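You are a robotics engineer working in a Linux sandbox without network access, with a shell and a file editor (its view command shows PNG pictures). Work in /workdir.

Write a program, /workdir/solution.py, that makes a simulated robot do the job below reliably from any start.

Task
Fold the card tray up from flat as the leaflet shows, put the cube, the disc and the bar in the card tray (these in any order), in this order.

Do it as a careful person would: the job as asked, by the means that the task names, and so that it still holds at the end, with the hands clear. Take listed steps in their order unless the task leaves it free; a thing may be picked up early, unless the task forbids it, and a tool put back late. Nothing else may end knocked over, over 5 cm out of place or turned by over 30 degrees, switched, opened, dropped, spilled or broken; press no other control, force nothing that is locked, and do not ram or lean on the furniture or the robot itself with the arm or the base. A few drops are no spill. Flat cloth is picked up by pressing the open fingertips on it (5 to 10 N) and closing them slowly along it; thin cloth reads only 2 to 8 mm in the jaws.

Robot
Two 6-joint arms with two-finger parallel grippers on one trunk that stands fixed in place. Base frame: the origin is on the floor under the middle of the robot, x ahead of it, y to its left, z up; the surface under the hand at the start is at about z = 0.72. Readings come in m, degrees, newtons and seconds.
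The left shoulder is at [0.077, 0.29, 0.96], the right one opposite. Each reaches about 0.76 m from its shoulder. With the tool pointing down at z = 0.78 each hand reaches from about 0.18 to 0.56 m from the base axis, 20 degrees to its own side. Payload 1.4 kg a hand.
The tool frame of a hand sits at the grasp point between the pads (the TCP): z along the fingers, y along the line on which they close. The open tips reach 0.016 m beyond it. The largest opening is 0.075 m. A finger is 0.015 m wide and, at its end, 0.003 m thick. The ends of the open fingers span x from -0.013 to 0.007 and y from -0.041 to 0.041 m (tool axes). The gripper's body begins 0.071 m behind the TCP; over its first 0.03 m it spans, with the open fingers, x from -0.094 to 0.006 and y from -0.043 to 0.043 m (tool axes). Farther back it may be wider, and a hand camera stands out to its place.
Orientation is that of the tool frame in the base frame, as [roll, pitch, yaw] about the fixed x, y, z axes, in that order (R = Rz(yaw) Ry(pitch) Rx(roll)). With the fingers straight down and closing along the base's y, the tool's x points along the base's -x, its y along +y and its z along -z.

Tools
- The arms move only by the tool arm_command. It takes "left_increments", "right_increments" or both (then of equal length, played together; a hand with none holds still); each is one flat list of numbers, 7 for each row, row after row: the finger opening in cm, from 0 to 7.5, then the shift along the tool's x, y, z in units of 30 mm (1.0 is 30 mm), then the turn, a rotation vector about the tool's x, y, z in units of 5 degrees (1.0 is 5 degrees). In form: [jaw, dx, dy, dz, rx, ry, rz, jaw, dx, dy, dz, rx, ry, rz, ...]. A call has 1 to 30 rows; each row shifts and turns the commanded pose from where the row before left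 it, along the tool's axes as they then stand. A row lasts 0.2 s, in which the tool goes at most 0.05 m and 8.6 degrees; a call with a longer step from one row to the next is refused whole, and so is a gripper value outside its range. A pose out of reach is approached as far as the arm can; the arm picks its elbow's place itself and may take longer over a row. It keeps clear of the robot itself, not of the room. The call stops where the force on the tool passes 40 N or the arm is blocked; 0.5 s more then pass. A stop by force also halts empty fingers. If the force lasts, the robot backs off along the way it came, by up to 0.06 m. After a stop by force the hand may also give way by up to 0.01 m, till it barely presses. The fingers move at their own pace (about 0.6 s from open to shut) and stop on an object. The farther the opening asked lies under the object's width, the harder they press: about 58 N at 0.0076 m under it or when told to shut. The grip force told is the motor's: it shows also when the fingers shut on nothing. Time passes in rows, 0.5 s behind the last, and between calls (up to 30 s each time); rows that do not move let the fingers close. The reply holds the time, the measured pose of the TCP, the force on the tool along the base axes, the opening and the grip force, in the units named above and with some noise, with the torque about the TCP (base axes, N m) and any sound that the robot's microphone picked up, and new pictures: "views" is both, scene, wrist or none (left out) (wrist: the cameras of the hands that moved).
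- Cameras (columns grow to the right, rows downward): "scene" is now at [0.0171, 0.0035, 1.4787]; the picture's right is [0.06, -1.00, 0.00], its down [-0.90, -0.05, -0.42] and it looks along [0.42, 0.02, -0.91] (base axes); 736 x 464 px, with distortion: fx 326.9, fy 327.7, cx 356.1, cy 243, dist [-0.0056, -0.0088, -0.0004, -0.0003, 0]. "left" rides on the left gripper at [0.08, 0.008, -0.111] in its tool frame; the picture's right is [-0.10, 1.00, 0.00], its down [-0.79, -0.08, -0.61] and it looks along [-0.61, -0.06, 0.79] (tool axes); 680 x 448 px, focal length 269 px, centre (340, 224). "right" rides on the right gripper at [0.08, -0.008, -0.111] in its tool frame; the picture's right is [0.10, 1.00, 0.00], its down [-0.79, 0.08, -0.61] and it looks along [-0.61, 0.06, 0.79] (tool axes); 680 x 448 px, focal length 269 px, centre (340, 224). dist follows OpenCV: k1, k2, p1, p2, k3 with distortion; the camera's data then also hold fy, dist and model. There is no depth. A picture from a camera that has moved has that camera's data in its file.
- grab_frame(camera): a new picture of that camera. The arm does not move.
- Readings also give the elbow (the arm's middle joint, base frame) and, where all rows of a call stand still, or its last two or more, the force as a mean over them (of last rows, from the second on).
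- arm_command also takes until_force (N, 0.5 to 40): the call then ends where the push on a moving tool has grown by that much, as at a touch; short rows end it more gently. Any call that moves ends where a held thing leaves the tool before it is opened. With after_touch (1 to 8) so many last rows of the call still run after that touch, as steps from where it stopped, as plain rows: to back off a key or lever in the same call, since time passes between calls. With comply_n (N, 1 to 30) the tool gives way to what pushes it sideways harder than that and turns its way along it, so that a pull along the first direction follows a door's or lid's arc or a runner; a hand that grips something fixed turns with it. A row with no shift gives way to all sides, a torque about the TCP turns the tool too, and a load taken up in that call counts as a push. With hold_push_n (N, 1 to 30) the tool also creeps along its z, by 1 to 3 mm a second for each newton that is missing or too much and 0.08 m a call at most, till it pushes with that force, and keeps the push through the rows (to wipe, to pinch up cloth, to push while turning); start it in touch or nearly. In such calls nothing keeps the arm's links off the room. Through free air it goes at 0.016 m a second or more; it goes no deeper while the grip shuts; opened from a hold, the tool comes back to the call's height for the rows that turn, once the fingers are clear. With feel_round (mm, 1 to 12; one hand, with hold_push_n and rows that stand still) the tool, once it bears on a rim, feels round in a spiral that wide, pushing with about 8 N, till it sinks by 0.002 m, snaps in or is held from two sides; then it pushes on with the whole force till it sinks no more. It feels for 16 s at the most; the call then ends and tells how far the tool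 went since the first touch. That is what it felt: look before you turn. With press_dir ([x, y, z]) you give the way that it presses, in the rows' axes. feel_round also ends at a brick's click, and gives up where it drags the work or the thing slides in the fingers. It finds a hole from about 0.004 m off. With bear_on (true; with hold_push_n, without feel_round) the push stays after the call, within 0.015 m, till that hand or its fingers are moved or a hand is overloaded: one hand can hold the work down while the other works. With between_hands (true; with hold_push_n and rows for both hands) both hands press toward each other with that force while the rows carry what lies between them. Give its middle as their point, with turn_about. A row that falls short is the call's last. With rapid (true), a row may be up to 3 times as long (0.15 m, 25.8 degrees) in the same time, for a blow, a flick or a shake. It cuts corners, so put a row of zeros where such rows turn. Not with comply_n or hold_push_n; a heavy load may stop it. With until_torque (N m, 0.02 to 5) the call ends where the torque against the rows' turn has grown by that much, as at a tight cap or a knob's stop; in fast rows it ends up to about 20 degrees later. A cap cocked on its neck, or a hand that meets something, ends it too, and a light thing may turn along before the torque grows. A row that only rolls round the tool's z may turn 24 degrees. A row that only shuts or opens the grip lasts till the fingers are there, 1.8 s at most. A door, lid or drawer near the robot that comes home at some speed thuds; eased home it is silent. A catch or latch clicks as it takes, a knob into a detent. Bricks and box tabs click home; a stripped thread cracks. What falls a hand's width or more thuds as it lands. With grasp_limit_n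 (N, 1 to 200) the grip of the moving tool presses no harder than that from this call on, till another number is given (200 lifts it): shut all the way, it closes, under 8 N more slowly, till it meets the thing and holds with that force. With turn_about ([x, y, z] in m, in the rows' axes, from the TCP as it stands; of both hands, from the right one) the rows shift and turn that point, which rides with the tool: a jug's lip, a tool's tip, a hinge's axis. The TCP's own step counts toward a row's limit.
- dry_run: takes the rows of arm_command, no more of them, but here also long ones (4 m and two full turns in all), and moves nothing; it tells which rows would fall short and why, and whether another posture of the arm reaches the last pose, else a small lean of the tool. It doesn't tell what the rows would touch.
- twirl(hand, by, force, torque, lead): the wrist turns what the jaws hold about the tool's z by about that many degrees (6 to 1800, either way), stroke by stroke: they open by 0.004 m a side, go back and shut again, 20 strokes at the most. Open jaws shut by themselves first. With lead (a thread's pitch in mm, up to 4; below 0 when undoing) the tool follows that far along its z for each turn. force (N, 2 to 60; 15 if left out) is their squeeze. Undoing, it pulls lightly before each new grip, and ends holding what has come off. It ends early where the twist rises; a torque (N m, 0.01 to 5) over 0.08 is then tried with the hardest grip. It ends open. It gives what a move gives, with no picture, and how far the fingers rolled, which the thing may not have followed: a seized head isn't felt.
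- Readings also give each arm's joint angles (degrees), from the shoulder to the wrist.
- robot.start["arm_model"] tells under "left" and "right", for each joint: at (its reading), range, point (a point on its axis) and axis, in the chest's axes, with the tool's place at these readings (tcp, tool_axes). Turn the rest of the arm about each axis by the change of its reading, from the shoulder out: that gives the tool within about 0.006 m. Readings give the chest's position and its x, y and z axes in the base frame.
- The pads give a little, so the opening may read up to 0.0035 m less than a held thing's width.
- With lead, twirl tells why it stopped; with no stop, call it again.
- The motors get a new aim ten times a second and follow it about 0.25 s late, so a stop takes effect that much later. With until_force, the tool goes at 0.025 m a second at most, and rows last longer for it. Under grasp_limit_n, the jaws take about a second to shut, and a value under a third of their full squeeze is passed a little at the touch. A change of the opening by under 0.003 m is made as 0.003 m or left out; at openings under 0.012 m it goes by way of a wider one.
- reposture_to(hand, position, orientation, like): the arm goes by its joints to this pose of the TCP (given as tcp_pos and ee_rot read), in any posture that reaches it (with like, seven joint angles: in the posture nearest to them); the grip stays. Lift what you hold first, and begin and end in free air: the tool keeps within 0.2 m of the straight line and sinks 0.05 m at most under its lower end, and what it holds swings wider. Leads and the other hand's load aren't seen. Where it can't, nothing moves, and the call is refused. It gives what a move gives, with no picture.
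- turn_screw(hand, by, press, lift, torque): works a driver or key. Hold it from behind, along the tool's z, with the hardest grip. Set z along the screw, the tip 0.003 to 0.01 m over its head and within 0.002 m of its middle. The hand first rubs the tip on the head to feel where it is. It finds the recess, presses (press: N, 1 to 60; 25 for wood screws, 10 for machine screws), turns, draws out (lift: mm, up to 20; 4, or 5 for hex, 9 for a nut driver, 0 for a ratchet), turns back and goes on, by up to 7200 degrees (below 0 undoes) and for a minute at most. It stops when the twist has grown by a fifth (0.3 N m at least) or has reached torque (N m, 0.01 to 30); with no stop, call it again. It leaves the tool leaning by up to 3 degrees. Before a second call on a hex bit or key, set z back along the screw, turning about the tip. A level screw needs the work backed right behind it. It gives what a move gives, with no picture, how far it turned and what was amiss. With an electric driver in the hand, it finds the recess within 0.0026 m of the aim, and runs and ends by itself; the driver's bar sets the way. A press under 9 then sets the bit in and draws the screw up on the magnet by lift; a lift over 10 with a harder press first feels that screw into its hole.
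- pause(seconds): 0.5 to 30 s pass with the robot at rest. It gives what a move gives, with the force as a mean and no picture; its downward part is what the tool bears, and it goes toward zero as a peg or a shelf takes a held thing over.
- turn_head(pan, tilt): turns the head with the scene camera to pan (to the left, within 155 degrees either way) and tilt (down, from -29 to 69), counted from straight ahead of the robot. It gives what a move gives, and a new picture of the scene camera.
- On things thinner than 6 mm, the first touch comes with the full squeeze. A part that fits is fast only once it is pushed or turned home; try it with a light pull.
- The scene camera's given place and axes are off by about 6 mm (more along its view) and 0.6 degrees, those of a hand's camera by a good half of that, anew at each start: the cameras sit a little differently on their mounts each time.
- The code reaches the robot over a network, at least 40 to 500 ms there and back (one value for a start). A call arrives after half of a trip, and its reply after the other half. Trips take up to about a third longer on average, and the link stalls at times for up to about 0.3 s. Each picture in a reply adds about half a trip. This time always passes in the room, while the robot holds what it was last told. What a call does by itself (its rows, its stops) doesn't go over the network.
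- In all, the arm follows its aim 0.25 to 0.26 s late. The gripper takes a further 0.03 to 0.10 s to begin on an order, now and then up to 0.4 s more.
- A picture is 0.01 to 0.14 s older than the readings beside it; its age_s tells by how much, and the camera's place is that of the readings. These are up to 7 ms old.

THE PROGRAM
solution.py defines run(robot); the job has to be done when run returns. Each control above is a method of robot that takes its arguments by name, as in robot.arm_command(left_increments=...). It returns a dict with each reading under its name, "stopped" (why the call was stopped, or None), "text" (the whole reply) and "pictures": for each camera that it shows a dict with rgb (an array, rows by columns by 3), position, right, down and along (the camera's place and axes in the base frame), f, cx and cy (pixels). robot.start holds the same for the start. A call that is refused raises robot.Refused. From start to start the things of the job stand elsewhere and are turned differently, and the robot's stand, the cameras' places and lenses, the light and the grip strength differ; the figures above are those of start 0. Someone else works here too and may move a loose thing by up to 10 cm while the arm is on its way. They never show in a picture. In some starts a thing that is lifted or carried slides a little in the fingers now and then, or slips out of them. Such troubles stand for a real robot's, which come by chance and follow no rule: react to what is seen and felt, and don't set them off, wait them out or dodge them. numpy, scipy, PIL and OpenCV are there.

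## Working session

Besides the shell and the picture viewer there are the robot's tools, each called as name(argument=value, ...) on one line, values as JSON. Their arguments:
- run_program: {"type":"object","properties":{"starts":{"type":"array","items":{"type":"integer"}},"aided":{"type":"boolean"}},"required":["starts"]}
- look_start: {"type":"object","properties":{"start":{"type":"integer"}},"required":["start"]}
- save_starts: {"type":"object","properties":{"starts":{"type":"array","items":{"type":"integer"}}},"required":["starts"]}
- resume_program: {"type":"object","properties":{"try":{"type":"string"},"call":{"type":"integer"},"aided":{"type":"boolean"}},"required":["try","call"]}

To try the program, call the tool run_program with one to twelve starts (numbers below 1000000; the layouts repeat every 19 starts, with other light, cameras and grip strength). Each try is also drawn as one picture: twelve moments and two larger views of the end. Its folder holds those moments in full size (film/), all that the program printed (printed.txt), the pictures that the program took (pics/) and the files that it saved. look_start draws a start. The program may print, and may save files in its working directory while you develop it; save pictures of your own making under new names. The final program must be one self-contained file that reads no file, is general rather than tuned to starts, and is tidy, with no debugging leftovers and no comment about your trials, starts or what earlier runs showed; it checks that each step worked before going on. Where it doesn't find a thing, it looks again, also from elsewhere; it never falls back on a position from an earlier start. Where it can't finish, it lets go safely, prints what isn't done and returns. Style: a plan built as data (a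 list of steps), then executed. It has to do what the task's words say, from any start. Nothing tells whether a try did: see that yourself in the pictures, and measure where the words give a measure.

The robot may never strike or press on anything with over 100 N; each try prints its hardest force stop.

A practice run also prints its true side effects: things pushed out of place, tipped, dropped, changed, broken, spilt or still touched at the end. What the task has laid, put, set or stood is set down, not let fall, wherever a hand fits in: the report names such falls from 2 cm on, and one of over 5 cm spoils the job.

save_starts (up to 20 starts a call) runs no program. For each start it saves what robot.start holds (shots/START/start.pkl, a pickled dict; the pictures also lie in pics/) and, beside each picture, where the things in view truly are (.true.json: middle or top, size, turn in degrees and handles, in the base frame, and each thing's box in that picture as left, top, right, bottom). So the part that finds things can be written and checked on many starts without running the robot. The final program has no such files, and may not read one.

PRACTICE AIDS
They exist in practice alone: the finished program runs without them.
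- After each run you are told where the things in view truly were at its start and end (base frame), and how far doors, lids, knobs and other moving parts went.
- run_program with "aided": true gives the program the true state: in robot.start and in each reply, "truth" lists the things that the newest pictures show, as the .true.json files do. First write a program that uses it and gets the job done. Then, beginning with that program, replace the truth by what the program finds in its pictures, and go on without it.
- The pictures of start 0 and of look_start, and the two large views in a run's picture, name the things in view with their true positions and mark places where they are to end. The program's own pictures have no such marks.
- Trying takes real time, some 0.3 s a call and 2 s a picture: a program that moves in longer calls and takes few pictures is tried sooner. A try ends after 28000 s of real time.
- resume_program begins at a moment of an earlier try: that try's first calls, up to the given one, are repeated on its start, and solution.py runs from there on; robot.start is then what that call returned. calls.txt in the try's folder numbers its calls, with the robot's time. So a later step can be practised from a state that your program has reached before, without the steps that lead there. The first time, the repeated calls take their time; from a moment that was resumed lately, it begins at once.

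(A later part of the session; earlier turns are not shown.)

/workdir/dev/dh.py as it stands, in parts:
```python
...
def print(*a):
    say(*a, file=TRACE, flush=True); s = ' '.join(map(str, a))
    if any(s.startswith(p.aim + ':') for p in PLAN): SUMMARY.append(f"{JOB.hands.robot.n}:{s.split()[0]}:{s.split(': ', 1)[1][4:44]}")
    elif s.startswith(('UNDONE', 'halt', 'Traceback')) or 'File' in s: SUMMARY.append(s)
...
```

View /workdir/runs/105_start150/film.png

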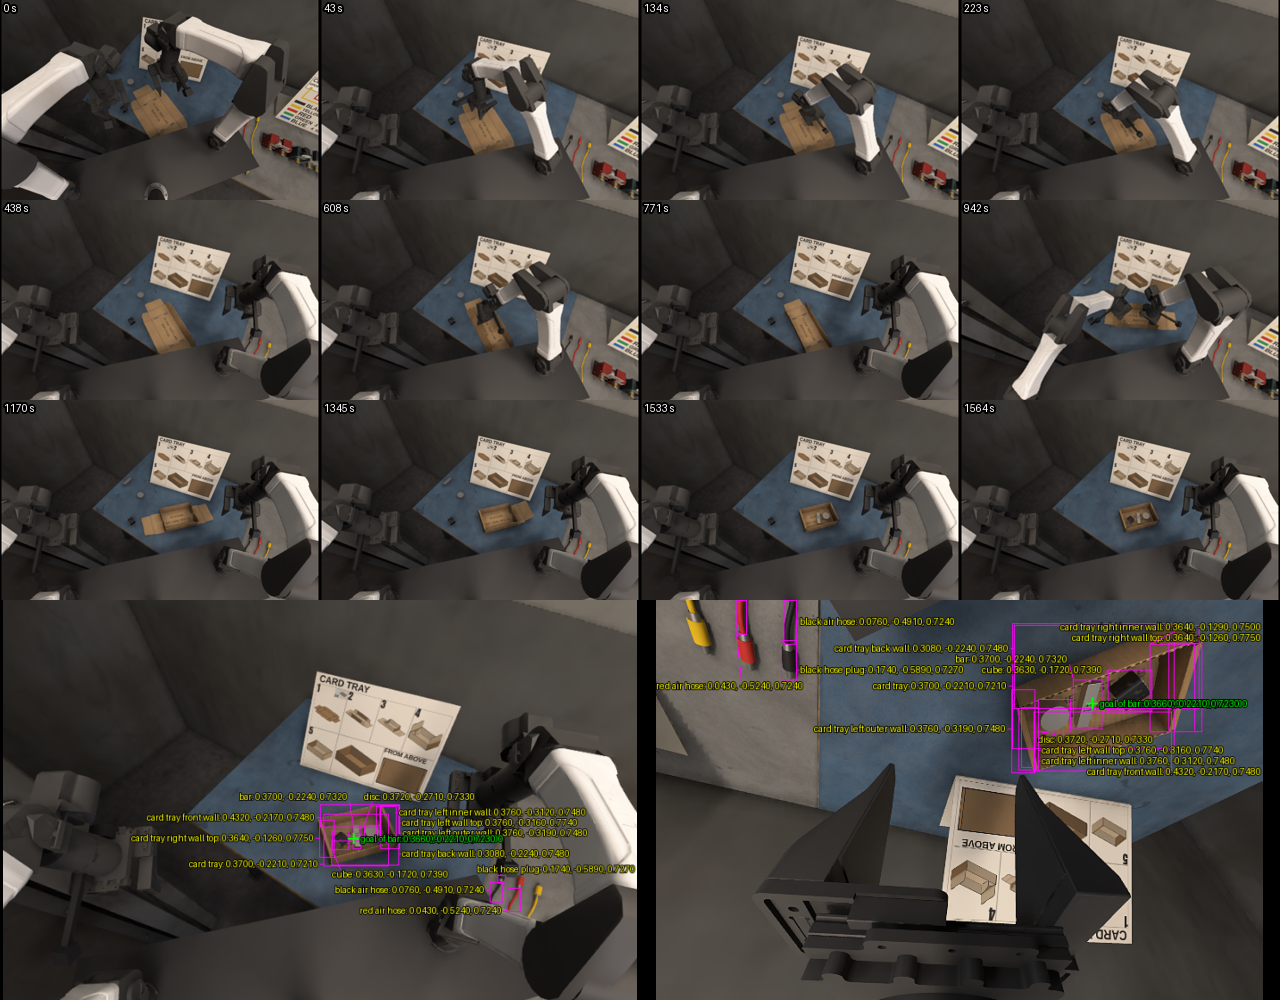

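```bash
cd /workdir/dev; cat f4_arm.py | head -5 >/dev/null; grep -n "until_click\|heard\|click" f[1-8]_*.py; sed -n '/def follow/,/^    def withdraw/p' f5_move.py; cat mk.sh; cat dh.py
```

```text
f5_move.py:23:    until_click: bool = False   # left out once the tabs have clicked
f5_move.py:41:        self.robot, self.heard, self.mover = robot, [], None
f5_move.py:58:        self.heard += ['click'] * reply['text'].count('click')
f5_move.py:137:            if stop.until_click and len(self.heard) > 1:
f6_folds.py:116:        stops += [at(95, 18, 0, 14, 0, rest=4, until_click=True), at(95, 18, 0, gap, 0, rest=4, until_click=True),
f6_folds.py:117:                  at(95, 5, 0, gap, 0, pace=1.3, rest=1, wait=1, until_click=True)]
f8_job.py:15:        self.parts, self.placed, self.clicks = {}, set(), defaultdict(list)
f8_job.py:130:        """An end counts as locked if it stands closed after it was pressed, and has clicked twice or was pressed again."""
f8_job.py:137:                                *[mark for mark in closed if len(self.clicks[mark]) + self.tries[mark] > 2])
f8_job.py:248:        holder, self.hands.heard = self.hands.other(arm), self.clicks[work.mark]
    def follow(self, arm, frame, stops):
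        """Goes from stop to stop in straight lines, in as few calls as what is to be felt and done there allows."""
        rows, sink, shift = [], 0.0, 0.0
        for before, stop, following, p, R in zip(stops[:1] + stops, stops, stops[1:] + [None], *placed(stops, frame)):
            if stop.until_click and len(self.heard) > 1:
                continue
            p = p + shift
            rows.append(self.line(arm, rows[-1][-1] if rows else [*arm.aim, arm.jaw], p - UP * sink * (stop.press > 0), R, stop))
            if following and stop.grip <= min(before.grip, following.grip) and not (stop.press or stop.wait or stop.settle):
                continue
            self.play(arm, np.concatenate(rows), stop.grip or FIRM)
            rows = []
            for _ in range(3):
                if stop.grip > before.grip and arm.grip < 2:        # the fingers are still on their way
                    self.play(arm, np.tile([*arm.aim, 0], (3, 1)), stop.grip)
            if stop.grip and stop.gap and not stop.gap * 0.3 < arm.width < stop.gap + 8:
                raise Trouble(f'the {arm.hand} hand does not hold what it should')
            if stop.settle:
                self.settle(arm)
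            if stop.press:
                sink = self.bear(arm, p, R, stop, sink)
            while stop.squeeze > before.squeeze and arm.jaw > stop.gap + (2 if arm.grip > stop.squeeze else -4):
                self.play(arm, np.array([[*arm.aim, arm.jaw - 3.2]]))
            if stop.wait:
                self.call('pause', seconds=stop.wait)
            if stop.centre:
                shift = shift + R[:, 1] * (R[:, 1] @ (arm.tip(arm.q)[0] - arm.tip(arm.aim)[0]))

    def travel(self, arm, goal, jaw, boxes):
        """Goes by the joints to an aim, by way of another where something is in the way."""
        other = self.other(arm)
        room = partial(arm.room, jaw=max(jaw, arm.width), boxes=boxes + [TOP], others=other.balls(other.q, other.width))
        share = np.linspace(0, 1, 16)[:, None]
        wanted = np.minimum(20, np.concatenate([room(arm.aim) - 2 + 40 * share, room(goal) - 2 + 40 * share[::-1]])[:, 0])
        detours = np.random.default_rng(0).normal(size=(400, 6)) * np.linspace(0, 1, 400)[:, None] * (30, 30, 30, 30, 15, 40)
        for via in (arm.aim + goal) / 2 + detours:
            way = np.concatenate([arm.aim + share * (via - arm.aim), via + share * (goal - via)])
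            if arm.spare(via) > min(3, arm.spare(arm.aim)) and np.all(room(way) >= wanted):
                break
        else:
            raise Trouble(f'the {arm.hand} arm finds no free way')
        p, R = arm.chain.forward(way)[:2]
        lengths = np.maximum(norm(np.diff(p, axis=0)) / 0.035, norm(rotvec(R[:-1].swapaxes(1, 2) @ R[1:])) / 6.5)
        lengths = np.maximum(lengths, np.abs(np.diff(way, axis=0)).max(1) / 6)
        marks = np.cumsum(np.r_[0, lengths + 1e-9])
        steps = np.r_[np.linspace(0, marks[-1], int(marks[-1]) + 2)[1:], marks[-1], marks[-1]]
        self.play(arm, np.column_stack([*[np.interp(steps, marks, joint) for joint in way.T], np.full(len(steps), jaw)]))
        if norm(arm.true(arm.q)[0] - arm.true(goal)[0]) > 0.025:
            raise Trouble(f'the {arm.hand} arm did not get there')

    def withdraw(self, arm):
#!/bin/bash
# ./mk.sh            -> the final program;  ./mk.sh 'SETTINGS' [files] -> with the dev harness
cd /workdir/dev; cat f1_base.py f2_things.py f3_see.py f4_arm.py f5_move.py f6_folds.py f7_plan.py f8_job.py > ../solution.py
if [ $# -gt 0 ]; then cat dh.py >> ../solution.py; echo "$1" >> ../solution.py; shift; for f in $@; do cat $f >> ../solution.py; done; fi
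python -m py_compile ../solution.py


# ======================================================================== dev harness
import pickle, time, traceback, os
np.set_printoptions(precision=1, suppress=True, linewidth=200)
RESUME, UNTIL, ACTS, VERBOSE = None, 99, 999, False
class Halt(Exception): pass
say, TRACE, SUMMARY = print, open('trace.txt', 'w'), []
def print(*a):
    say(*a, file=TRACE, flush=True); s = ' '.join(map(str, a))
    if any(s.startswith(p.aim + ':') for p in PLAN): SUMMARY.append(f"{JOB.hands.robot.n}:{s.split()[0]}:{s.split(': ', 1)[1][4:44]}")
    elif s.startswith(('UNDONE', 'halt', 'Traceback')) or 'File' in s: SUMMARY.append(s)
class Spy:
    def __init__(s, robot, state):
        s.r, s.Refused, s.log = robot, robot.Refused, []
        s.start = state['start'] if state else dict(robot.start)
        s.n, s.known = (state['n'], state['known']) if state else (0, {})
        s.t = robot.start['time_s']; s.note(robot.start)
    def note(s, o):
        if o.get('pictures') and 'truth' in o: s.known.update({t['name']: t for t in o['truth']})
        s.t = o.get('time_s', s.t)
    def __getattr__(s, name):
        def f(**kw):
            if VERBOSE and name == 'arm_command': kw['views'] = VERBOSE
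            o = getattr(s.r, name)(**kw); s.n += 1; s.note(o)
            s.log.append((s.n, name, kw, {k: bool(v) if k == 'pictures' else v for k, v in o.items()}))
            for line in o['text'].split('\n'):
                if not line.startswith(('left_', 'right_', 'chest', 'head', 'time', 'left joints', 'right joints', 'truth', 'stops so far')) and line.strip() not in ('', 'taken'): print(f'   [{s.n}]', line[:150])
            return o
        return f
def short(c): return c[0][0] + ''.join('+' if k > 0 else '-' for k in c[1:])
def true_angles(job):
    K = job.hands.robot.known
    if 'card tray' not in K: return {}
    f = 1 if abs(wrap(K['card tray']['yaw'] - job.tray.frame.yaw)) < 90 else -1
    E, S = {f: 'right', -f: 'left'}, {f: 'back', -f: 'front'}
    name = lambda c: f'{S[c[1]]} wall' if c[0] == 'wall' else f'{E[c[1]]} {S[c[2]]} ear' if c[0] == 'ear' else E[c[1]] + {'outer': ' outer wall', 'top': ' wall top', 'inner': ' inner wall'}[c[0]]
    return {c: K.get('card tray ' + name(c), {'now': np.nan})['now'] for c in Tray.CREASES}
def report(job):
    if not job.tray: return ''
    K, T, t = job.hands.robot.known, true_angles(job), job.tray
    s = f'({t.frame.pose[0]:.3f},{t.frame.pose[1]:.3f},{wrap(t.frame.yaw):.0f})'
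    if T: s += f" err {(t.frame.pose[:2] - K['card tray']['centre'][:2]) * 1000} {wrap(t.frame.yaw - K['card tray']['yaw'], 180):.0f}"
    old = getattr(job, 'shown', {}); job.shown = {c: (a, T.get(c, a)) for c, a in t.angles.items()}
    for c, (a, b) in reversed(job.shown.items()):
        if max(abs(a - old.get(c, (0, 0))[0]), abs(b - old.get(c, (0, 0))[1])) > 2.5: s += f' {short(c)} {a:.0f}' + (f'/{b:.0f}' if T else '')
        else: job.shown[c] = old.get(c, (0, 0))
    return s
def parts_report(job):
    K = job.hands.robot.known
    return ' '.join(f"{k.name}{'*' * (k in job.placed)} " + (f"{(p.frame.pose[:2] - K[k.name]['centre'][:2]) * 1000}{wrap(p.frame.yaw - K[k.name]['yaw'] - 90, k.period):.0f}" if k.name in K else str(p.frame.pose * (1000, 1000, 1))) for k, p in job.parts.items())
def save_state(job):
    spy = job.hands.robot
    d = dict(start=spy.start, n=spy.n, known=spy.known, head=dict(job.hands.cameras['scene'].__dict__),
             arms=[{k: v for k, v in a.__dict__.items() if k not in ('chain', 'neighbour')} for a in job.hands.arms],
             table=job.table and job.table.points()[:, :2], tray=job.tray and (job.tray.frame.pose, job.tray.angles), marks=job.tray and job.tray.marks, leaflet=job.leaflet and job.leaflet.frame.pose,
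             parts={k.name: p.frame.pose for k, p in job.parts.items()}, placed=[k.name for k in job.placed],
             rest={k: v for k, v in job.__dict__.items() if k not in ('hands', 'arms', 'table', 'tray', 'leaflet', 'parts', 'placed', 'head_poses', 'shown')})
    pickle.dump(d, open(f'state_{spy.n}.pkl', 'wb'))
def load_state(job, d):
    job.hands.cameras['scene'].__dict__.update(d['head'])
    for a, v in zip(job.hands.arms, d['arms']): a.__dict__.update(v)
    if d['tray']: job.table, job.tray, job.leaflet = Table(d['table']), Tray(*d['tray']), Leaflet(d['leaflet'])
    if d['tray']: job.tray = job.tray.marked(*d.get('marks', d['rest'].get('marks', ())))
    job.parts = {k: k(d['parts'][k.name]) for k in PARTS if k.name in d['parts']}; job.placed = {k for k in PARTS if k.name in d['placed']}
    job.__dict__.update({k: v for k, v in d['rest'].items() if k != 'clicks' or 'marks' in d['rest'] or 'marks' in d})
def pack(view): return {k: v.astype(np.float16) if k in ('hue', 'light', 'open') else v for k, v in view.__dict__.items()}
_fit_tray, _follow, FITS, NOTES = fit_tray, Hands.follow, [], []
def fit_tray(views, tray, outcomes, span, yaws):
    out = _fit_tray(views, tray, outcomes, span, yaws); NOTES.append(f'q{out[1]:.2f}')
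    pickle.dump(dict(views=[pack(v) for v in views], tray=(tray.frame.pose, tray.angles), marks=tray.marks, outcomes=outcomes, span=span, yaws=yaws,
                     out=(out[0].frame.pose, out[0].angles, out[1]), truth=JOB.tray and true_angles(JOB), known=JOB.hands.robot.known), open(f'fit_{JOB.hands.robot.n}.pkl', 'wb'))
    return out
def follow(self, arm, frame, stops):
    if len(stops) > 1:
        R = stops[0].R
        NOTES.append(f'{arm.hand[0]}{len(stops)}@{self.robot.n}')
    _follow(self, arm, frame, stops)
Hands.follow = follow
def wrapped(step):
    def act(job):
        global ACTS
        if ACTS <= 0: raise Halt
        ACTS -= 1
        try: step.act(job)
        finally:
            print(f"{job.hands.robot.n} t{job.hands.robot.t:.0f} {step.aim.split()[0]} {' '.join(NOTES)} {report(job)} {parts_report(job) if step.aim.split()[0] in ('put', 'find', 'learn') else ''}"); NOTES.clear()
            if not job.away(): save_state(job)
    return replace(step, act=act)
def run(robot):
    global JOB
    state = RESUME and pickle.load(open('/workdir/runs/' + RESUME, 'rb'))
    if state: open('resumed.txt', 'w').write(RESUME)
    spy = Spy(robot, state); JOB = job = Job(spy)
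    if state: load_state(job, state); report(job) if job.tray else 0
    try:
        if 'experiment' in globals(): return experiment(job)
        undone = carry_out(job, [wrapped(s) for s in PLAN[state['step'] if state and 'step' in state else FIRST:UNTIL]])
        print('UNDONE', [s.aim for s in undone][:1], 'clicks', {k: len(v) for k, v in job.clicks.items() if v})
    except Halt: print('halt')
    except Exception: print(traceback.format_exc()[-900:])
    finally: pickle.dump(spy.log, open('log.pkl', 'wb')); say(' | '.join(SUMMARY)[-700:], f'calls {spy.n} t {spy.t:.0f}')
FIRST = 0
```

```bash
cd /workdir/dev; cat f5_move.py
```

```text
# ---------------------------------------------------------------------------------------------------- moving

FIRM = 200                                          # the grip without a limit
FRICTION = np.array([0.07, 0.22, 0.12, 0.42, 0.4, 0.5])     # the degrees by which the joints trail what they are told
STIFFNESS = 2.5                                     # N for each mm that a hand is aimed below what it bears on


@dataclass
class Stop:
    """A waypoint in a thing's frame."""
    place: tuple                # of the point between the fingertips
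    R: np.ndarray               # the tool's axes
    gap: float                  # the opening, in mm
    finger: int = 0             # with 1 or -1, place is that of the fingertip on this side
    pace: float = 22            # mm for each row on the way here; a degree counts as 3 mm
    rest: int = 0               # rows that stand still here
    grip: float = 0             # the fingers shut with this force; gap is then only what is expected
    squeeze: float = 0          # or they close in steps until they press with this force, and then stay as they are
    press: float = 0            # the hand bears down with this force
    wait: float = 0             # seconds to stay here
    settle: bool = False        # the hand is brought exactly here, in free air
    centre: bool = False        # the stops that follow shift to where the shut fingers have found the card
    until_click: bool = False   # left out once the tabs have clicked

    def tcp(self):
        return self.place - self.R @ (TIP * 1000 + (0, self.finger * (self.gap / 2 + 1), 0))

    def moved(self, shift, R):
        return replace(self, place=R @ self.place + shift, R=R @ self.R)


def placed(stops, frame):
    """The TCP's places and axes in the world at these stops; for an array of frames, a row of them for each."""
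    return frame.world([stop.tcp() for stop in stops]), frame.R[..., None, :, :] @ np.array([stop.R for stop in stops])


class Hands:
    """Moves the arms, one at a time, and takes pictures."""

    def __init__(self, robot):
        self.robot, self.heard, self.mover = robot, [], None
        self.arms = [Arm(robot.start, hand) for hand in HANDS]
        self.cameras = {'scene': Head(), **dict(zip(HANDS, self.arms))}
        for arm in self.arms:
            self.other(arm).neighbour = arm.parking_box()

    def other(self, arm):
        return self.arms[arm is self.arms[0]]

    def call(self, control, **arguments):
        try:
            reply = getattr(self.robot, control)(**arguments)
        except self.robot.Refused as refusal:
            raise Trouble(str(refusal))
        if 'left_tcp_pos' in reply:
            for arm in self.arms:
                arm.read(reply)
        self.heard += ['click'] * reply['text'].count('click')
        return reply

    def view(self, camera):
        """A new picture, without what the arms hide."""
        view = self.cameras[camera].view(self.call('grab_frame', camera=camera)['pictures'][camera])
        view.hide_shelf()
        for arm in self.arms:
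            view.hide(arm.balls(arm.q, arm.width), RADII + 0.003)
        return view

    def halt(self, arm, reply):
        """Makes the robot hold an arm where a reply has read it, unless it does so already."""
        arm.halt()
        if 'now the measured one' not in reply['text']:
            with suppress(self.robot.Refused):
                self.robot.reposture_to(hand=arm.hand, position=reply[f'{arm.hand}_tcp_pos'],
                                        orientation=reply[f'{arm.hand}_ee_rot'], like=reply[f'{arm.hand}_joint angles'])

    def play(self, arm, rows, limit=FIRM, free=True, **options):
        """Plays rows of six joint aims and an opening, making up for friction if the joints are free to follow.

        Fingers that are not told to grip may lose touch on the way.
        """
        self.mover = arm
        while len(rows):
            chunk, rows = rows[:30], rows[30:]
            slacks = list(accumulate(np.diff(chunk[:, :6], axis=0, prepend=[arm.aim]), initial=arm.slack,
                                     func=lambda slack, step: np.clip(slack + step * free, -FRICTION, FRICTION)))[1:]
            told = chunk[:, :6] + slacks + arm.lead
            p, R = arm.chain.forward(np.vstack([arm.told, told]))[:2]
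            back = R[:-1].swapaxes(1, 2)
            steps = np.column_stack([chunk[:, 6] / 10, apply(back, np.diff(p, axis=0)) / 0.03, rotvec(back @ R[1:]) / 5])
            options[f'{arm.hand}_increments'] = steps.round(6).ravel().tolist()
            reply, other = self.call('arm_command', grasp_limit_n=limit, **options), self.other(arm)
            arm.aim, arm.jaw, arm.told, arm.slack, bearing = chunk[-1, :6], chunk[-1, 6], told[-1], slacks[-1], other.aim
            for halted in self.arms if reply['stopped'] else [arm] if 'out of reach' in reply['text'] else []:
                self.halt(halted, reply)
            slipped = re.search(r'row (\d+).*left the tool', reply['stopped'] or '')
            if slipped and arm.jaw:
                self.play(other, np.array([[*bearing, other.jaw]]))
                self.mover, rows = arm, np.vstack([chunk[int(slipped[1]) - 1:], rows])
            elif arm.aim is arm.q:
                raise Trouble(f'the {arm.hand} arm was held up: {reply["stopped"] or "out of reach"}')

    def line(self, arm, start, p, R, stop):
        """The rows from an earlier row straight to a pose of the TCP."""
        (p0, R0), jaw = arm.true(np.array(start[:6]))[:2], start[6] or stop.gap
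        turning = rotvec(R @ R0.T)
        count = int(1 + max(max(1000 * norm(p - p0), 3 * norm(turning)) / stop.pace, norm(turning) / 6.5))
        share = np.minimum(np.arange(1, count + stop.rest + 1) / count, 1)[:, None]
        q, spare = arm.solve(p0 + share * (p - p0), Rotation.from_rotvec(share * turning, degrees=True).as_matrix() @ R0)
        if spare.min() < -3:
            raise Trouble(f'the {arm.hand} hand cannot reach')
        return np.hstack([q, (jaw + share * (stop.gap - jaw) * (not stop.squeeze)) * (not stop.grip)])

    def settle(self, arm):
        """Leads the joints by what they fall short of their aims."""
        for _ in range(3):
            if norm(arm.tip(arm.q)[0] - arm.tip(arm.aim)[0]) > 0.0015:
                arm.lead = np.clip(arm.lead + 0.8 * (arm.aim - arm.q), -2.5, 2.5)
                self.play(arm, np.tile([*arm.aim, arm.jaw], (3, 1)))

    def bear(self, arm, p, R, stop, sink):
        """Aims deeper or less deep below a pose until the hand presses as it should; gives that depth."""
        stiffness = STIFFNESS
        for _ in range(6):
            missing = stop.press - arm.push
            if abs(missing) > 3:
                sink += np.clip(missing / stiffness, -5, 5) / 1000
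                rows = self.line(arm, [*arm.aim, arm.jaw], p - UP * sink, R, replace(stop, rest=0))
                self.play(arm, rows, stop.grip or FIRM, free=False)
                stiffness *= 1.6 if missing * (stop.press - arm.push) < 0 else 1
        return sink

    def follow(self, arm, frame, stops):
        """Goes from stop to stop in straight lines, in as few calls as what is to be felt and done there allows."""
        rows, sink, shift = [], 0.0, 0.0
        for before, stop, following, p, R in zip(stops[:1] + stops, stops, stops[1:] + [None], *placed(stops, frame)):
            if stop.until_click and len(self.heard) > 1:
                continue
            p = p + shift
            rows.append(self.line(arm, rows[-1][-1] if rows else [*arm.aim, arm.jaw], p - UP * sink * (stop.press > 0), R, stop))
            if following and stop.grip <= min(before.grip, following.grip) and not (stop.press or stop.wait or stop.settle):
                continue
            self.play(arm, np.concatenate(rows), stop.grip or FIRM)
            rows = []
            for _ in range(3):
                if stop.grip > before.grip and arm.grip < 2:        # the fingers are still on their way
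                    self.play(arm, np.tile([*arm.aim, 0], (3, 1)), stop.grip)
            if stop.grip and stop.gap and not stop.gap * 0.3 < arm.width < stop.gap + 8:
                raise Trouble(f'the {arm.hand} hand does not hold what it should')
            if stop.settle:
                self.settle(arm)
            if stop.press:
                sink = self.bear(arm, p, R, stop, sink)
            while stop.squeeze > before.squeeze and arm.jaw > stop.gap + (2 if arm.grip > stop.squeeze else -4):
                self.play(arm, np.array([[*arm.aim, arm.jaw - 3.2]]))
            if stop.wait:
                self.call('pause', seconds=stop.wait)
            if stop.centre:
                shift = shift + R[:, 1] * (R[:, 1] @ (arm.tip(arm.q)[0] - arm.tip(arm.aim)[0]))

    def travel(self, arm, goal, jaw, boxes):
        """Goes by the joints to an aim, by way of another where something is in the way."""
        other = self.other(arm)
        room = partial(arm.room, jaw=max(jaw, arm.width), boxes=boxes + [TOP], others=other.balls(other.q, other.width))
        share = np.linspace(0, 1, 16)[:, None]
        wanted = np.minimum(20, np.concatenate([room(arm.aim) - 2 + 40 * share, room(goal) - 2 + 40 * share[::-1]])[:, 0])
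        detours = np.random.default_rng(0).normal(size=(400, 6)) * np.linspace(0, 1, 400)[:, None] * (30, 30, 30, 30, 15, 40)
        for via in (arm.aim + goal) / 2 + detours:
            way = np.concatenate([arm.aim + share * (via - arm.aim), via + share * (goal - via)])
            if arm.spare(via) > min(3, arm.spare(arm.aim)) and np.all(room(way) >= wanted):
                break
        else:
            raise Trouble(f'the {arm.hand} arm finds no free way')
        p, R = arm.chain.forward(way)[:2]
        lengths = np.maximum(norm(np.diff(p, axis=0)) / 0.035, norm(rotvec(R[:-1].swapaxes(1, 2) @ R[1:])) / 6.5)
        lengths = np.maximum(lengths, np.abs(np.diff(way, axis=0)).max(1) / 6)
        marks = np.cumsum(np.r_[0, lengths + 1e-9])
        steps = np.r_[np.linspace(0, marks[-1], int(marks[-1]) + 2)[1:], marks[-1], marks[-1]]
        self.play(arm, np.column_stack([*[np.interp(steps, marks, joint) for joint in way.T], np.full(len(steps), jaw)]))
        if norm(arm.true(arm.q)[0] - arm.true(goal)[0]) > 0.025:
            raise Trouble(f'the {arm.hand} arm did not get there')

    def withdraw(self, arm):
        """Sets down what a hand may hold, opens it a little and draws it back out of the work."""
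        here, R = arm.tip(arm.q)
        if arm.jaw == 0 and arm.width > 1.5:
            with suppress(Trouble):
                below = here * (1, 1, 0) + UP * TABLE - R @ TIP
                self.play(arm, self.line(arm, [*arm.aim, 0], below, R, Stop(here, R, 0, pace=4, grip=FIRM)), until_force=8)
            here, R = arm.tip(arm.q)
        loose = Stop(WORLD.local(here), R, np.clip(arm.width + 14, 30, OPEN), rest=4)
        self.follow(arm, WORLD, [loose])
        for way in (-R[:, 2], UP, unit(UP - R[:, 2] + unit(arm.chain.foot - here))) if loose.place[2] < 120 else ():
            with suppress(Trouble):
                clear = replace(loose, place=loose.place + way * (130 - loose.place[2]), pace=12, rest=0)
                return self.follow(arm, WORLD, [clear])
```

```bash
cd /workdir; cat > solution.py <<'E'
def run(robot):
    print(robot.start['text'][:900])
    K = {}
    for cam in ('scene', 'left', 'right'):
        o = robot.grab_frame(camera=cam)
        K.update({t['name']: t for t in o.get('truth', [])})
    for n, t in K.items():
        if 'card tray' in n and ('right' in n or n == 'card tray'):
            print(n, t.get('now'), t.get('centre'))
E
```

```text
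(no output)
```

resume_program(try="105_start150", call=429, aided=true)

```text
start 150: the program ran to its end; ended at 1274 s after 3 calls; force stops 0; side effects: lab tray is still touched; lab tray right roll is still touched; picture: runs/106_start150/film.png
truly, at the start (base frame, m): card tray middle [0.318, -0.131, 0.721], turned -165.0 degrees; cube middle [0.403, 0.051, 0.736], turned -155.0 degrees; card tray inside top [0.319, -0.135, 0.723], turned -165.0 degrees; disc middle [0.579, -0.029, 0.73], turned 83.0 degrees; bar middle [0.715, 0.043, 0.729], turned -137.0 degrees; card tray front wall middle [0.296, -0.046, 0.721], turned to 0.0 degrees (shut 90.0, open 0.0); card tray back wall middle [0.341, -0.217, 0.721], turned to 0.0 degrees (shut 90.0, open 0.0); card tray right outer wall middle [0.197, -0.163, 0.721], turned to 0.0 degrees (shut 90.0, open 0.0); card tray right back ear middle [0.222, -0.246, 0.721], turned to 0.0 degrees (shut 90.0, open 0.0); card tray right wall top middle [0.169, -0.171, 0.721], turned to 0.0 degrees (shut 90.0, open 0.0); card tray right front ear middle [0.178, -0.078, 0.721], turned to 0.0 degrees (shut 90.0, open 0.0); card tray left front ear middle [0.414, -0.017, 0.721], turned to 0.0 degrees (shut 90.0, open 0.0); card tray right inner wall middle [0.14, -0.178, 0.721], turned to 0.0 degrees (shut 90.0, open 0.0); card tray left outer wall middle [0.439, -0.1, 0.721], turned to 0.0 degrees (shut 90.0, open 0.0); card tray left back ear middle [0.458, -0.184, 0.721], turned to 0.0 degrees (shut 90.0, open 0.0); card tray left wall top middle [0.468, -0.092, 0.721], turned to 0.0 degrees (shut 90.0, open 0.0)
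truly, at the end (base frame, m): card tray middle [0.368, -0.219, 0.721], turned 92.0 degrees; cube middle [0.403, 0.051, 0.736], turned -155.0 degrees; card tray inside top [0.364, -0.219, 0.723], turned 92.0 degrees; disc middle [0.579, -0.029, 0.73], turned 83.0 degrees; bar middle [0.715, 0.043, 0.729], turned -137.0 degrees; card tray right wall top middle [0.365, -0.125, 0.775], turned to 84.9 degrees (shut 90.0, open 0.0); card tray right inner wall middle [0.365, -0.127, 0.749], turned to 95.6 degrees (shut 90.0, open 0.0); card tray right outer wall middle [0.365, -0.121, 0.748], turned to 90.5 degrees (shut 90.0, open 0.0); card tray left back ear middle [0.336, -0.315, 0.748], turned to 90.3 degrees (shut 90.0, open 0.0); card tray right back ear middle [0.33, -0.125, 0.748], turned to 90.1 degrees (shut 90.0, open 0.0); card tray left front ear middle [0.407, -0.312, 0.748], turned to 90.2 degrees (shut 90.0, open 0.0); card tray right front ear middle [0.4, -0.123, 0.748], turned to 90.1 degrees (shut 90.0, open 0.0); card tray left outer wall middle [0.373, -0.344, 0.722], turned to 0.2 degrees (shut 90.0, open 0.0); card tray back wall middle [0.306, -0.221, 0.748], turned to 87.9 degrees (shut 90.0, open 0.0); card tray front wall middle [0.431, -0.217, 0.748], turned to 87.9 degrees (shut 90.0, open 0.0); card tray left wall top middle [0.374, -0.374, 0.722], turned to 0.5 degrees (shut 90.0, open 0.0)
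truly, parts that move: card tray front wall turns from 90 (shut) to 0 (open) degrees: 0 at the start, 0 to 145.4 on the way, 87.9 at the end; card tray back wall turns from 90 (shut) to 0 (open) degrees: 0 at the start, 0 to 144.4 on the way, 87.9 at the end; card tray right outer wall turns from 90 (shut) to 0 (open) degrees: 0 at the start, -0.8 to 90.5 on the way, 90.5 at the end; card tray right back ear turns from 90 (shut) to 0 (open) degrees: 0 at the start, -18 to 152.1 on the way, 90.1 at the end; card tray right wall top turns from 90 (shut) to 0 (open) degrees: 0 at the start, 0 to 84.9 on the way, 84.9 at the end; card tray right front ear turns from 90 (shut) to 0 (open) degrees: 0 at the start, -20.5 to 151.9 on the way, 90.1 at the end; card tray left front ear turns from 90 (shut) to 0 (open) degrees: 0 at the start, -20.5 to 152.3 on the way, 90.2 at the end; card tray right inner wall turns from 90 (shut) to 0 (open) degrees: 0 at the start, 0 to 110.2 on the way, 95.6 at the end
time_s: 1273.5
left_tcp_pos: [0.3598, -0.1277, 0.794]
left_ee_rot: [177.9, 22.0, 177.0]
left_ft_force: [0.3, -1.5, 19.2]
left_wrist_torque: [0.01, 0.2, 0.06]
left_gripper_width: 0.0
left_grip_force: 42.9
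left_joint angles: [57.3, 61.6, 0.0, 53.3, 53.6, 109.0, 52.7]
left_elbow: [0.1959, 0.088, 1.0859]
right_tcp_pos: [0.3644, -0.276, 0.7369]
right_ee_rot: [179.3, 27.9, -108.9]
right_ft_force: [-1.6, -2.9, 13.7]
right_wrist_torque: [-0.01, 0.05, -0.04]
right_gripper_width: 0.04
right_grip_force: 0.0
right_joint angles: [-2.6, 29.2, 0.0, 132.0, 11.1, 63.1, -72.1]
right_elbow: [0.2087, -0.3072, 1.19]
left joints allow a turn about the tool's z of: [60.0, -60.0]
chest position: [-0.0004, 0.0001, 0.9602]
chest axes: [[1.0, 0.0, 0.0005], [0.0, 1.0, -0.0002], [-0.0005, 0.0002, 1.0]]
head pan, tilt: [-12.0, 58.0]
card tray None [0.368, -0.219, 0.721]
card tray right wall top 84.9 [0.365, -0.125, 0.775]
card tray right inner wall 95.6 [0.365, -0.127, 0.749]
card tray right outer wall 90.5 [0.365, -0.121, 0.748]
card tray right back ear 90.1 [0.33, -0.125, 0.748]
card tray right front ear 90.1 [0.4, -0.123, 0.748]
```

resume_program(try="105_start150", call=443, aided=true)

```text
start 150: the program ran to its end; ended at 1306 s after 3 calls; force stops 0; side effects: none; picture: runs/107_start150/film.png
truly, at the start (base frame, m): card tray middle [0.318, -0.131, 0.721], turned -165.0 degrees; cube middle [0.403, 0.051, 0.736], turned -155.0 degrees; card tray inside top [0.319, -0.135, 0.723], turned -165.0 degrees; disc middle [0.579, -0.029, 0.73], turned 83.0 degrees; bar middle [0.715, 0.043, 0.729], turned -137.0 degrees; card tray front wall middle [0.296, -0.046, 0.721], turned to 0.0 degrees (shut 90.0, open 0.0); card tray back wall middle [0.341, -0.217, 0.721], turned to 0.0 degrees (shut 90.0, open 0.0); card tray right outer wall middle [0.197, -0.163, 0.721], turned to 0.0 degrees (shut 90.0, open 0.0); card tray right back ear middle [0.222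, -0.246, 0.721], turned to 0.0 degrees (shut 90.0, open 0.0); card tray right wall top middle [0.169, -0.171, 0.721], turned to 0.0 degrees (shut 90.0, open 0.0); card tray right front ear middle [0.178, -0.078, 0.721], turned to 0.0 degrees (shut 90.0, open 0.0); card tray left front ear middle [0.414, -0.017, 0.721], turned to 0.0 degrees (shut 90.0, open 0.0); card tray right inner wall middle [0.14, -0.178, 0.721], turned to 0.0 degrees (shut 90.0, open 0.0); card tray left outer wall middle [0.439, -0.1, 0.721], turned to 0.0 degrees (shut 90.0, open 0.0); card tray left back ear middle [0.458, -0.184, 0.721], turned to 0.0 degrees (shut 90.0, open 0.0); card tray left wall top middle [0.468, -0.092, 0.721], turned to 0.0 degrees (shut 90.0, open 0.0)
truly, at the end (base frame, m): card tray middle [0.369, -0.215, 0.721], turned 92.0 degrees; cube middle [0.403, 0.051, 0.736], turned -155.0 degrees; card tray inside top [0.365, -0.215, 0.723], turned 92.0 degrees; disc middle [0.579, -0.029, 0.73], turned 83.0 degrees; bar middle [0.715, 0.043, 0.729], turned -137.0 degrees; card tray right wall top middle [0.365, -0.12, 0.775], turned to 79.0 degrees (shut 90.0, open 0.0); card tray right outer wall middle [0.365, -0.117, 0.748], turned to 89.6 degrees (shut 90.0, open 0.0); card tray right inner wall middle [0.366, -0.124, 0.75], turned to 100.0 degrees (shut 90.0, open 0.0); card tray back wall middle [0.307, -0.218, 0.748], turned to 88.0 degrees (shut 90.0, open 0.0); card tray front wall middle [0.432, -0.213, 0.748], turned to 88.1 degrees (shut 90.0, open 0.0); card tray left back ear middle [0.338, -0.311, 0.748], turned to 90.3 degrees (shut 90.0, open 0.0); card tray left wall top middle [0.376, -0.37, 0.722], turned to 0.5 degrees (shut 90.0, open 0.0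); card tray left inner wall middle [0.377, -0.399, 0.723], turned to -0.0 degrees (shut 90.0, open 0.0); card tray left outer wall middle [0.375, -0.34, 0.722], turned to 0.5 degrees (shut 90.0, open 0.0); card tray left front ear middle [0.409, -0.31, 0.748], turned to 87.5 degrees (shut 90.0, open 0.0); black air hose middle [0.076, -0.491, 0.724]
truly, parts that move: card tray front wall turns from 90 (shut) to 0 (open) degrees: 0 at the start, 0 to 88.1 on the way, 88.1 at the end; card tray back wall turns from 90 (shut) to 0 (open) degrees: 0 at the start, 0 to 88 on the way, 88 at the end; card tray right outer wall turns from 90 (shut) to 0 (open) degrees: 0 at the start, 0 to 90.5 on the way, 89.6 at the end; card tray right back ear turns from 90 (shut) to 0 (open) degrees: 0 at the start, 0 to 90.1 on the way, 89.5 at the end; card tray right wall top turns from 90 (shut) to 0 (open) degrees: 0 at the start, 0 to 93.9 on the way, 79 at the end; card tray right front ear turns from 90 (shut) to 0 (open) degrees: 0 at the start, 0 to 90.1 on the way, 89.5 at the end; card tray left front ear turns from 90 (shut) to 0 (open) degrees: 0 at the start, 0 to 90.2 on the way, 87.5 at the end; card tray right inner wall turns from 90 (shut) to 0 (open) degrees: 0 at the start, 0 to 100 on the way, 100 at the end
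taken
card tray None [0.369, -0.215, 0.721]
card tray right wall top 79.0 [0.365, -0.12, 0.775]
card tray right outer wall 89.6 [0.365, -0.117, 0.748]
card tray right back ear 89.5 [0.33, -0.122, 0.748]
card tray right inner wall 100.0 [0.366, -0.124, 0.75]
card tray right front ear 89.5 [0.401, -0.119, 0.748]
```

resume_program(try="105_start150", call=422, aided=true)

```text
start 150: the program ran to its end; ended at 1263 s after 3 calls; force stops 0; side effects: lab tray is still touched; lab tray right side is still touched; lab tray right inner is still touched; picture: runs/108_start150/film.png
truly, at the start (base frame, m): card tray middle [0.318, -0.131, 0.721], turned -165.0 degrees; cube middle [0.403, 0.051, 0.736], turned -155.0 degrees; card tray inside top [0.319, -0.135, 0.723], turned -165.0 degrees; disc middle [0.579, -0.029, 0.73], turned 83.0 degrees; bar middle [0.715, 0.043, 0.729], turned -137.0 degrees; card tray front wall middle [0.296, -0.046, 0.721], turned to 0.0 degrees (shut 90.0, open 0.0); card tray back wall middle [0.341, -0.217, 0.721], turned to 0.0 degrees (shut 90.0, open 0.0); card tray right outer wall middle [0.197, -0.163, 0.721], turned to 0.0 degrees (shut 90.0, open 0.0); card tray right back ear middle [0.222, -0.246, 0.721], turned to 0.0 degrees (shut 90.0, open 0.0); card tray right wall top middle [0.169, -0.171, 0.721], turned to 0.0 degrees (shut 90.0, open 0.0); card tray right front ear middle [0.178, -0.078, 0.721], turned to 0.0 degrees (shut 90.0, open 0.0); card tray left front ear middle [0.414, -0.017, 0.721], turned to 0.0 degrees (shut 90.0, open 0.0); card tray right inner wall middle [0.14, -0.178, 0.721], turned to 0.0 degrees (shut 90.0, open 0.0); card tray left outer wall middle [0.439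, -0.1, 0.721], turned to 0.0 degrees (shut 90.0, open 0.0); card tray left back ear middle [0.458, -0.184, 0.721], turned to 0.0 degrees (shut 90.0, open 0.0); card tray left wall top middle [0.468, -0.092, 0.721], turned to 0.0 degrees (shut 90.0, open 0.0)
truly, at the end (base frame, m): card tray middle [0.368, -0.219, 0.721], turned 92.0 degrees; cube middle [0.403, 0.051, 0.736], turned -155.0 degrees; card tray inside top [0.364, -0.219, 0.723], turned 92.0 degrees; disc middle [0.579, -0.029, 0.73], turned 83.0 degrees; bar middle [0.715, 0.043, 0.729], turned -137.0 degrees; card tray right inner wall middle [0.365, -0.127, 0.75], turned to 100.5 degrees (shut 90.0, open 0.0); card tray right outer wall middle [0.365, -0.121, 0.748], turned to 90.3 degrees (shut 90.0, open 0.0); card tray right wall top middle [0.365, -0.124, 0.775], turned to 79.9 degrees (shut 90.0, open 0.0); card tray right back ear middle [0.33, -0.125, 0.748], turned to 89.8 degrees (shut 90.0, open 0.0); card tray right front ear middle [0.4, -0.123, 0.748], turned to 89.8 degrees (shut 90.0, open 0.0); card tray left back ear middle [0.336, -0.315, 0.748], turned to 90.3 degrees (shut 90.0, open 0.0); card tray left front ear middle [0.407, -0.312, 0.748], turned to 90.2 degrees (shut 90.0, open 0.0); card tray left outer wall middle [0.373, -0.344, 0.722], turned to 0.2 degrees (shut 90.0, open 0.0); card tray back wall middle [0.306, -0.221, 0.748], turned to 87.8 degrees (shut 90.0, open 0.0); card tray front wall middle [0.431, -0.217, 0.748], turned to 87.8 degrees (shut 90.0, open 0.0); card tray left wall top middle [0.374, -0.374, 0.722], turned to 0.5 degrees (shut 90.0, open 0.0)
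truly, parts that move: card tray front wall turns from 90 (shut) to 0 (open) degrees: 0 at the start, 0 to 145.4 on the way, 87.8 at the end; card tray back wall turns from 90 (shut) to 0 (open) degrees: 0 at the start, 0 to 144.4 on the way, 87.8 at the end; card tray right outer wall turns from 90 (shut) to 0 (open) degrees: 0 at the start, -0.8 to 90.5 on the way, 90.3 at the end; card tray right back ear turns from 90 (shut) to 0 (open) degrees: 0 at the start, -18 to 152.1 on the way, 89.8 at the end; card tray right wall top turns from 90 (shut) to 0 (open) degrees: 0 at the start, 0 to 79.9 on the way, 79.9 at the end; card tray right front ear turns from 90 (shut) to 0 (open) degrees: 0 at the start, -20.5 to 151.9 on the way, 89.8 at the end; card tray left front ear turns from 90 (shut) to 0 (open) degrees: 0 at the start, -20.5 to 152.3 on the way, 90.2 at the end; card tray right inner wall turns from 90 (shut) to 0 (open) degrees: 0 at the start, 0 to 110.2 on the way, 100.5 at the end
time_s: 1262.8
left_tcp_pos: [0.3623, -0.126, 0.7567]
left_ee_rot: [177.6, 22.3, 177.4]
left_ft_force: [-0.4, -1.3, 18.3]
left_mean force: [0.04, -1.26, 17.82]
left_wrist_torque: [0.02, 0.06, 0.06]
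left_gripper_width: 0.009
left_grip_force: 16.7
left_joint angles: [57.1, 64.7, 0.0, 55.9, 48.0, 109.5, 53.0]
left_elbow: [0.1998, 0.0832, 1.073]
right_tcp_pos: [0.3645, -0.2762, 0.7369]
right_ee_rot: [179.3, 27.8, -108.9]
right_ft_force: [-3.0, -2.5, 12.9]
right_mean force: [-2.09, -2.87, 13.51]
right_wrist_torque: [-0.02, 0.05, 0.0]
right_gripper_width: 0.04
right_grip_force: 0.0
right_joint angles: [-2.6, 29.2, 0.0, 132.0, 11.2, 63.2, -72.1]
right_elbow: [0.2091, -0.3069, 1.1899]
chest position: [-0.0004, 0.0001, 0.9602]
chest axes: [[1.0, 0.0, 0.0005], [0.0, 1.0, -0.0002], [-0.0005, 0.0002, 1.0]]
head pan, tilt: [-12.0, 58.0]
card tray None [0.368, -0.219, 0.721]
card tray right inner wall 100.5 [0.365, -0.127, 0.75]
card tray right outer wall 90.3 [0.365, -0.121, 0.748]
card tray right wall top 79.9 [0.365, -0.124, 0.775]
card tray right back ear 89.8 [0.33, -0.125, 0.748]
card tray right front ear 89.8 [0.4, -0.123, 0.748]
```

```bash
cd /workdir; cp dev/bak/solution_104.py solution.py; ls runs/*/trace.txt | wc -l; grep -h -E "^[0-9]+ t[0-9]+ roll" runs/0[6-9]*/trace.txt runs/10*/trace.txt | grep -oE " t[+-] [0-9]+/[0-9]+" | awk '{split($2,a,"/"); print a[2]}' | sort -n | uniq -c | tr '\n' ';'; echo; grep -h -i click runs/09*/trace.txt | sed 's/\[[0-9]*\]//' | sort | uniq -c | sort -rn | head -20
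```

```text
49
      1 1;      2 45;      1 49;      1 51;      1 80;      1 81;      2 84;      3 88;      4 89;      1 90;      3 91;     40 92;     17 93;      4 94;
      8     heard: click, click
      3 UNDONE  clicks {('locked', 1): 2, ('locked', -1): 2}
      1 UNDONE ['swing the ears in'] clicks {}
      1 UNDONE ['put the disc in the tray'] clicks {('locked', 1): 2, ('locked', -1): 2}
      1        [-0.6, -0.5, -0.5]]), gap=10, finger=0, pace=4, rest=0, grip=0, squeeze=0, press=16, wait=0, settle=False, centre=False, until_click=False)
```

```bash
cd /workdir; ls runs/105_start150/pics | tail -30; ls dev; ls dev/bak | tail
```

```text
502_scene.json
502_scene.png
504_left.json
504_left.png
536_right.json
536_right.png
538_scene.json
538_scene.png
540_left.json
540_left.png
550_scene.json
550_scene.png
552_left.json
552_left.png
558_left.json
558_left.png
562_scene.json
562_scene.png
564_right.json
564_right.png
572_right.json
572_right.png
576_scene.json
576_scene.png
578_right.json
578_right.png
585_right.json
585_right.png
589_scene.json
589_scene.png
arm0.py
bak
base.py
cal.pkl
cal1.py
cal2.py
cal3.pkl
cal3.py
cal4.py
chain2.py
crops.py
dh.py
draw.py
dry.py
e1.py
e10.py
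e11.py
e12.py
e13.py
e14.py
e15.py
e16.py
e17.py
e18.py
e19.py
e2.py
e20.py
e21.py
e22.py
e23.py
e24.py
e3.py
e4.py
e5.py
e6.py
e7.py
e8.py
e9.py
ed.py
f1_base.py
f2_things.py
f3_see.py
f4_arm.py
f5_move.py
f6_folds.py
f7_plan.py
f8_job.py
fake.py
fit2.py
geo1.py
kin.py
leaflets.pkl
lg.py
lgw.py
map1.py
mk.sh
mkworlds.py
mkworlds2.py
mont.py
o1.png
o2.png
o3.png
old_crease.py
plate1.py
r.py
rect.py
rect2.py
s_arm.py
s_base.py
s_view.py
t_106.py
t_106b.py
t_106c.py
t_apex.py
t_check.py
t_col.py
t_cube.py
t_disc.py
t_drag.py
t_ears.py
t_edge.py
t_far.py
t_find.py
t_fit.py
t_fric.py
t_grip.py
t_hyst.py
t_inside.py
t_leaf.py
t_light.py
t_map.py
t_mc.py
t_mc2.py
t_moved.py
t_parts.py
t_parts2.py
t_pic.py
t_plan.py
t_put.py
t_range.py
t_range2.py
t_range3.py
t_range4.py
t_range5.py
t_range6.py
t_refit.py
t_robust.py
t_room.py
t_s.py
t_spot.py
t_stiff.py
t_tips.py
t_v.py
tab.py
vis0.py
worlds.pkl
x1.py
x2.py
x3.py
x4.py
x_cut.py
x_flip.py
xp.py
f6_092.py
f6_folds.py
f7_092.py
f7_plan.py
f8_092.py
f8_job.py
solution_089.py
solution_096.py
solution_100.py
solution_104.py
```

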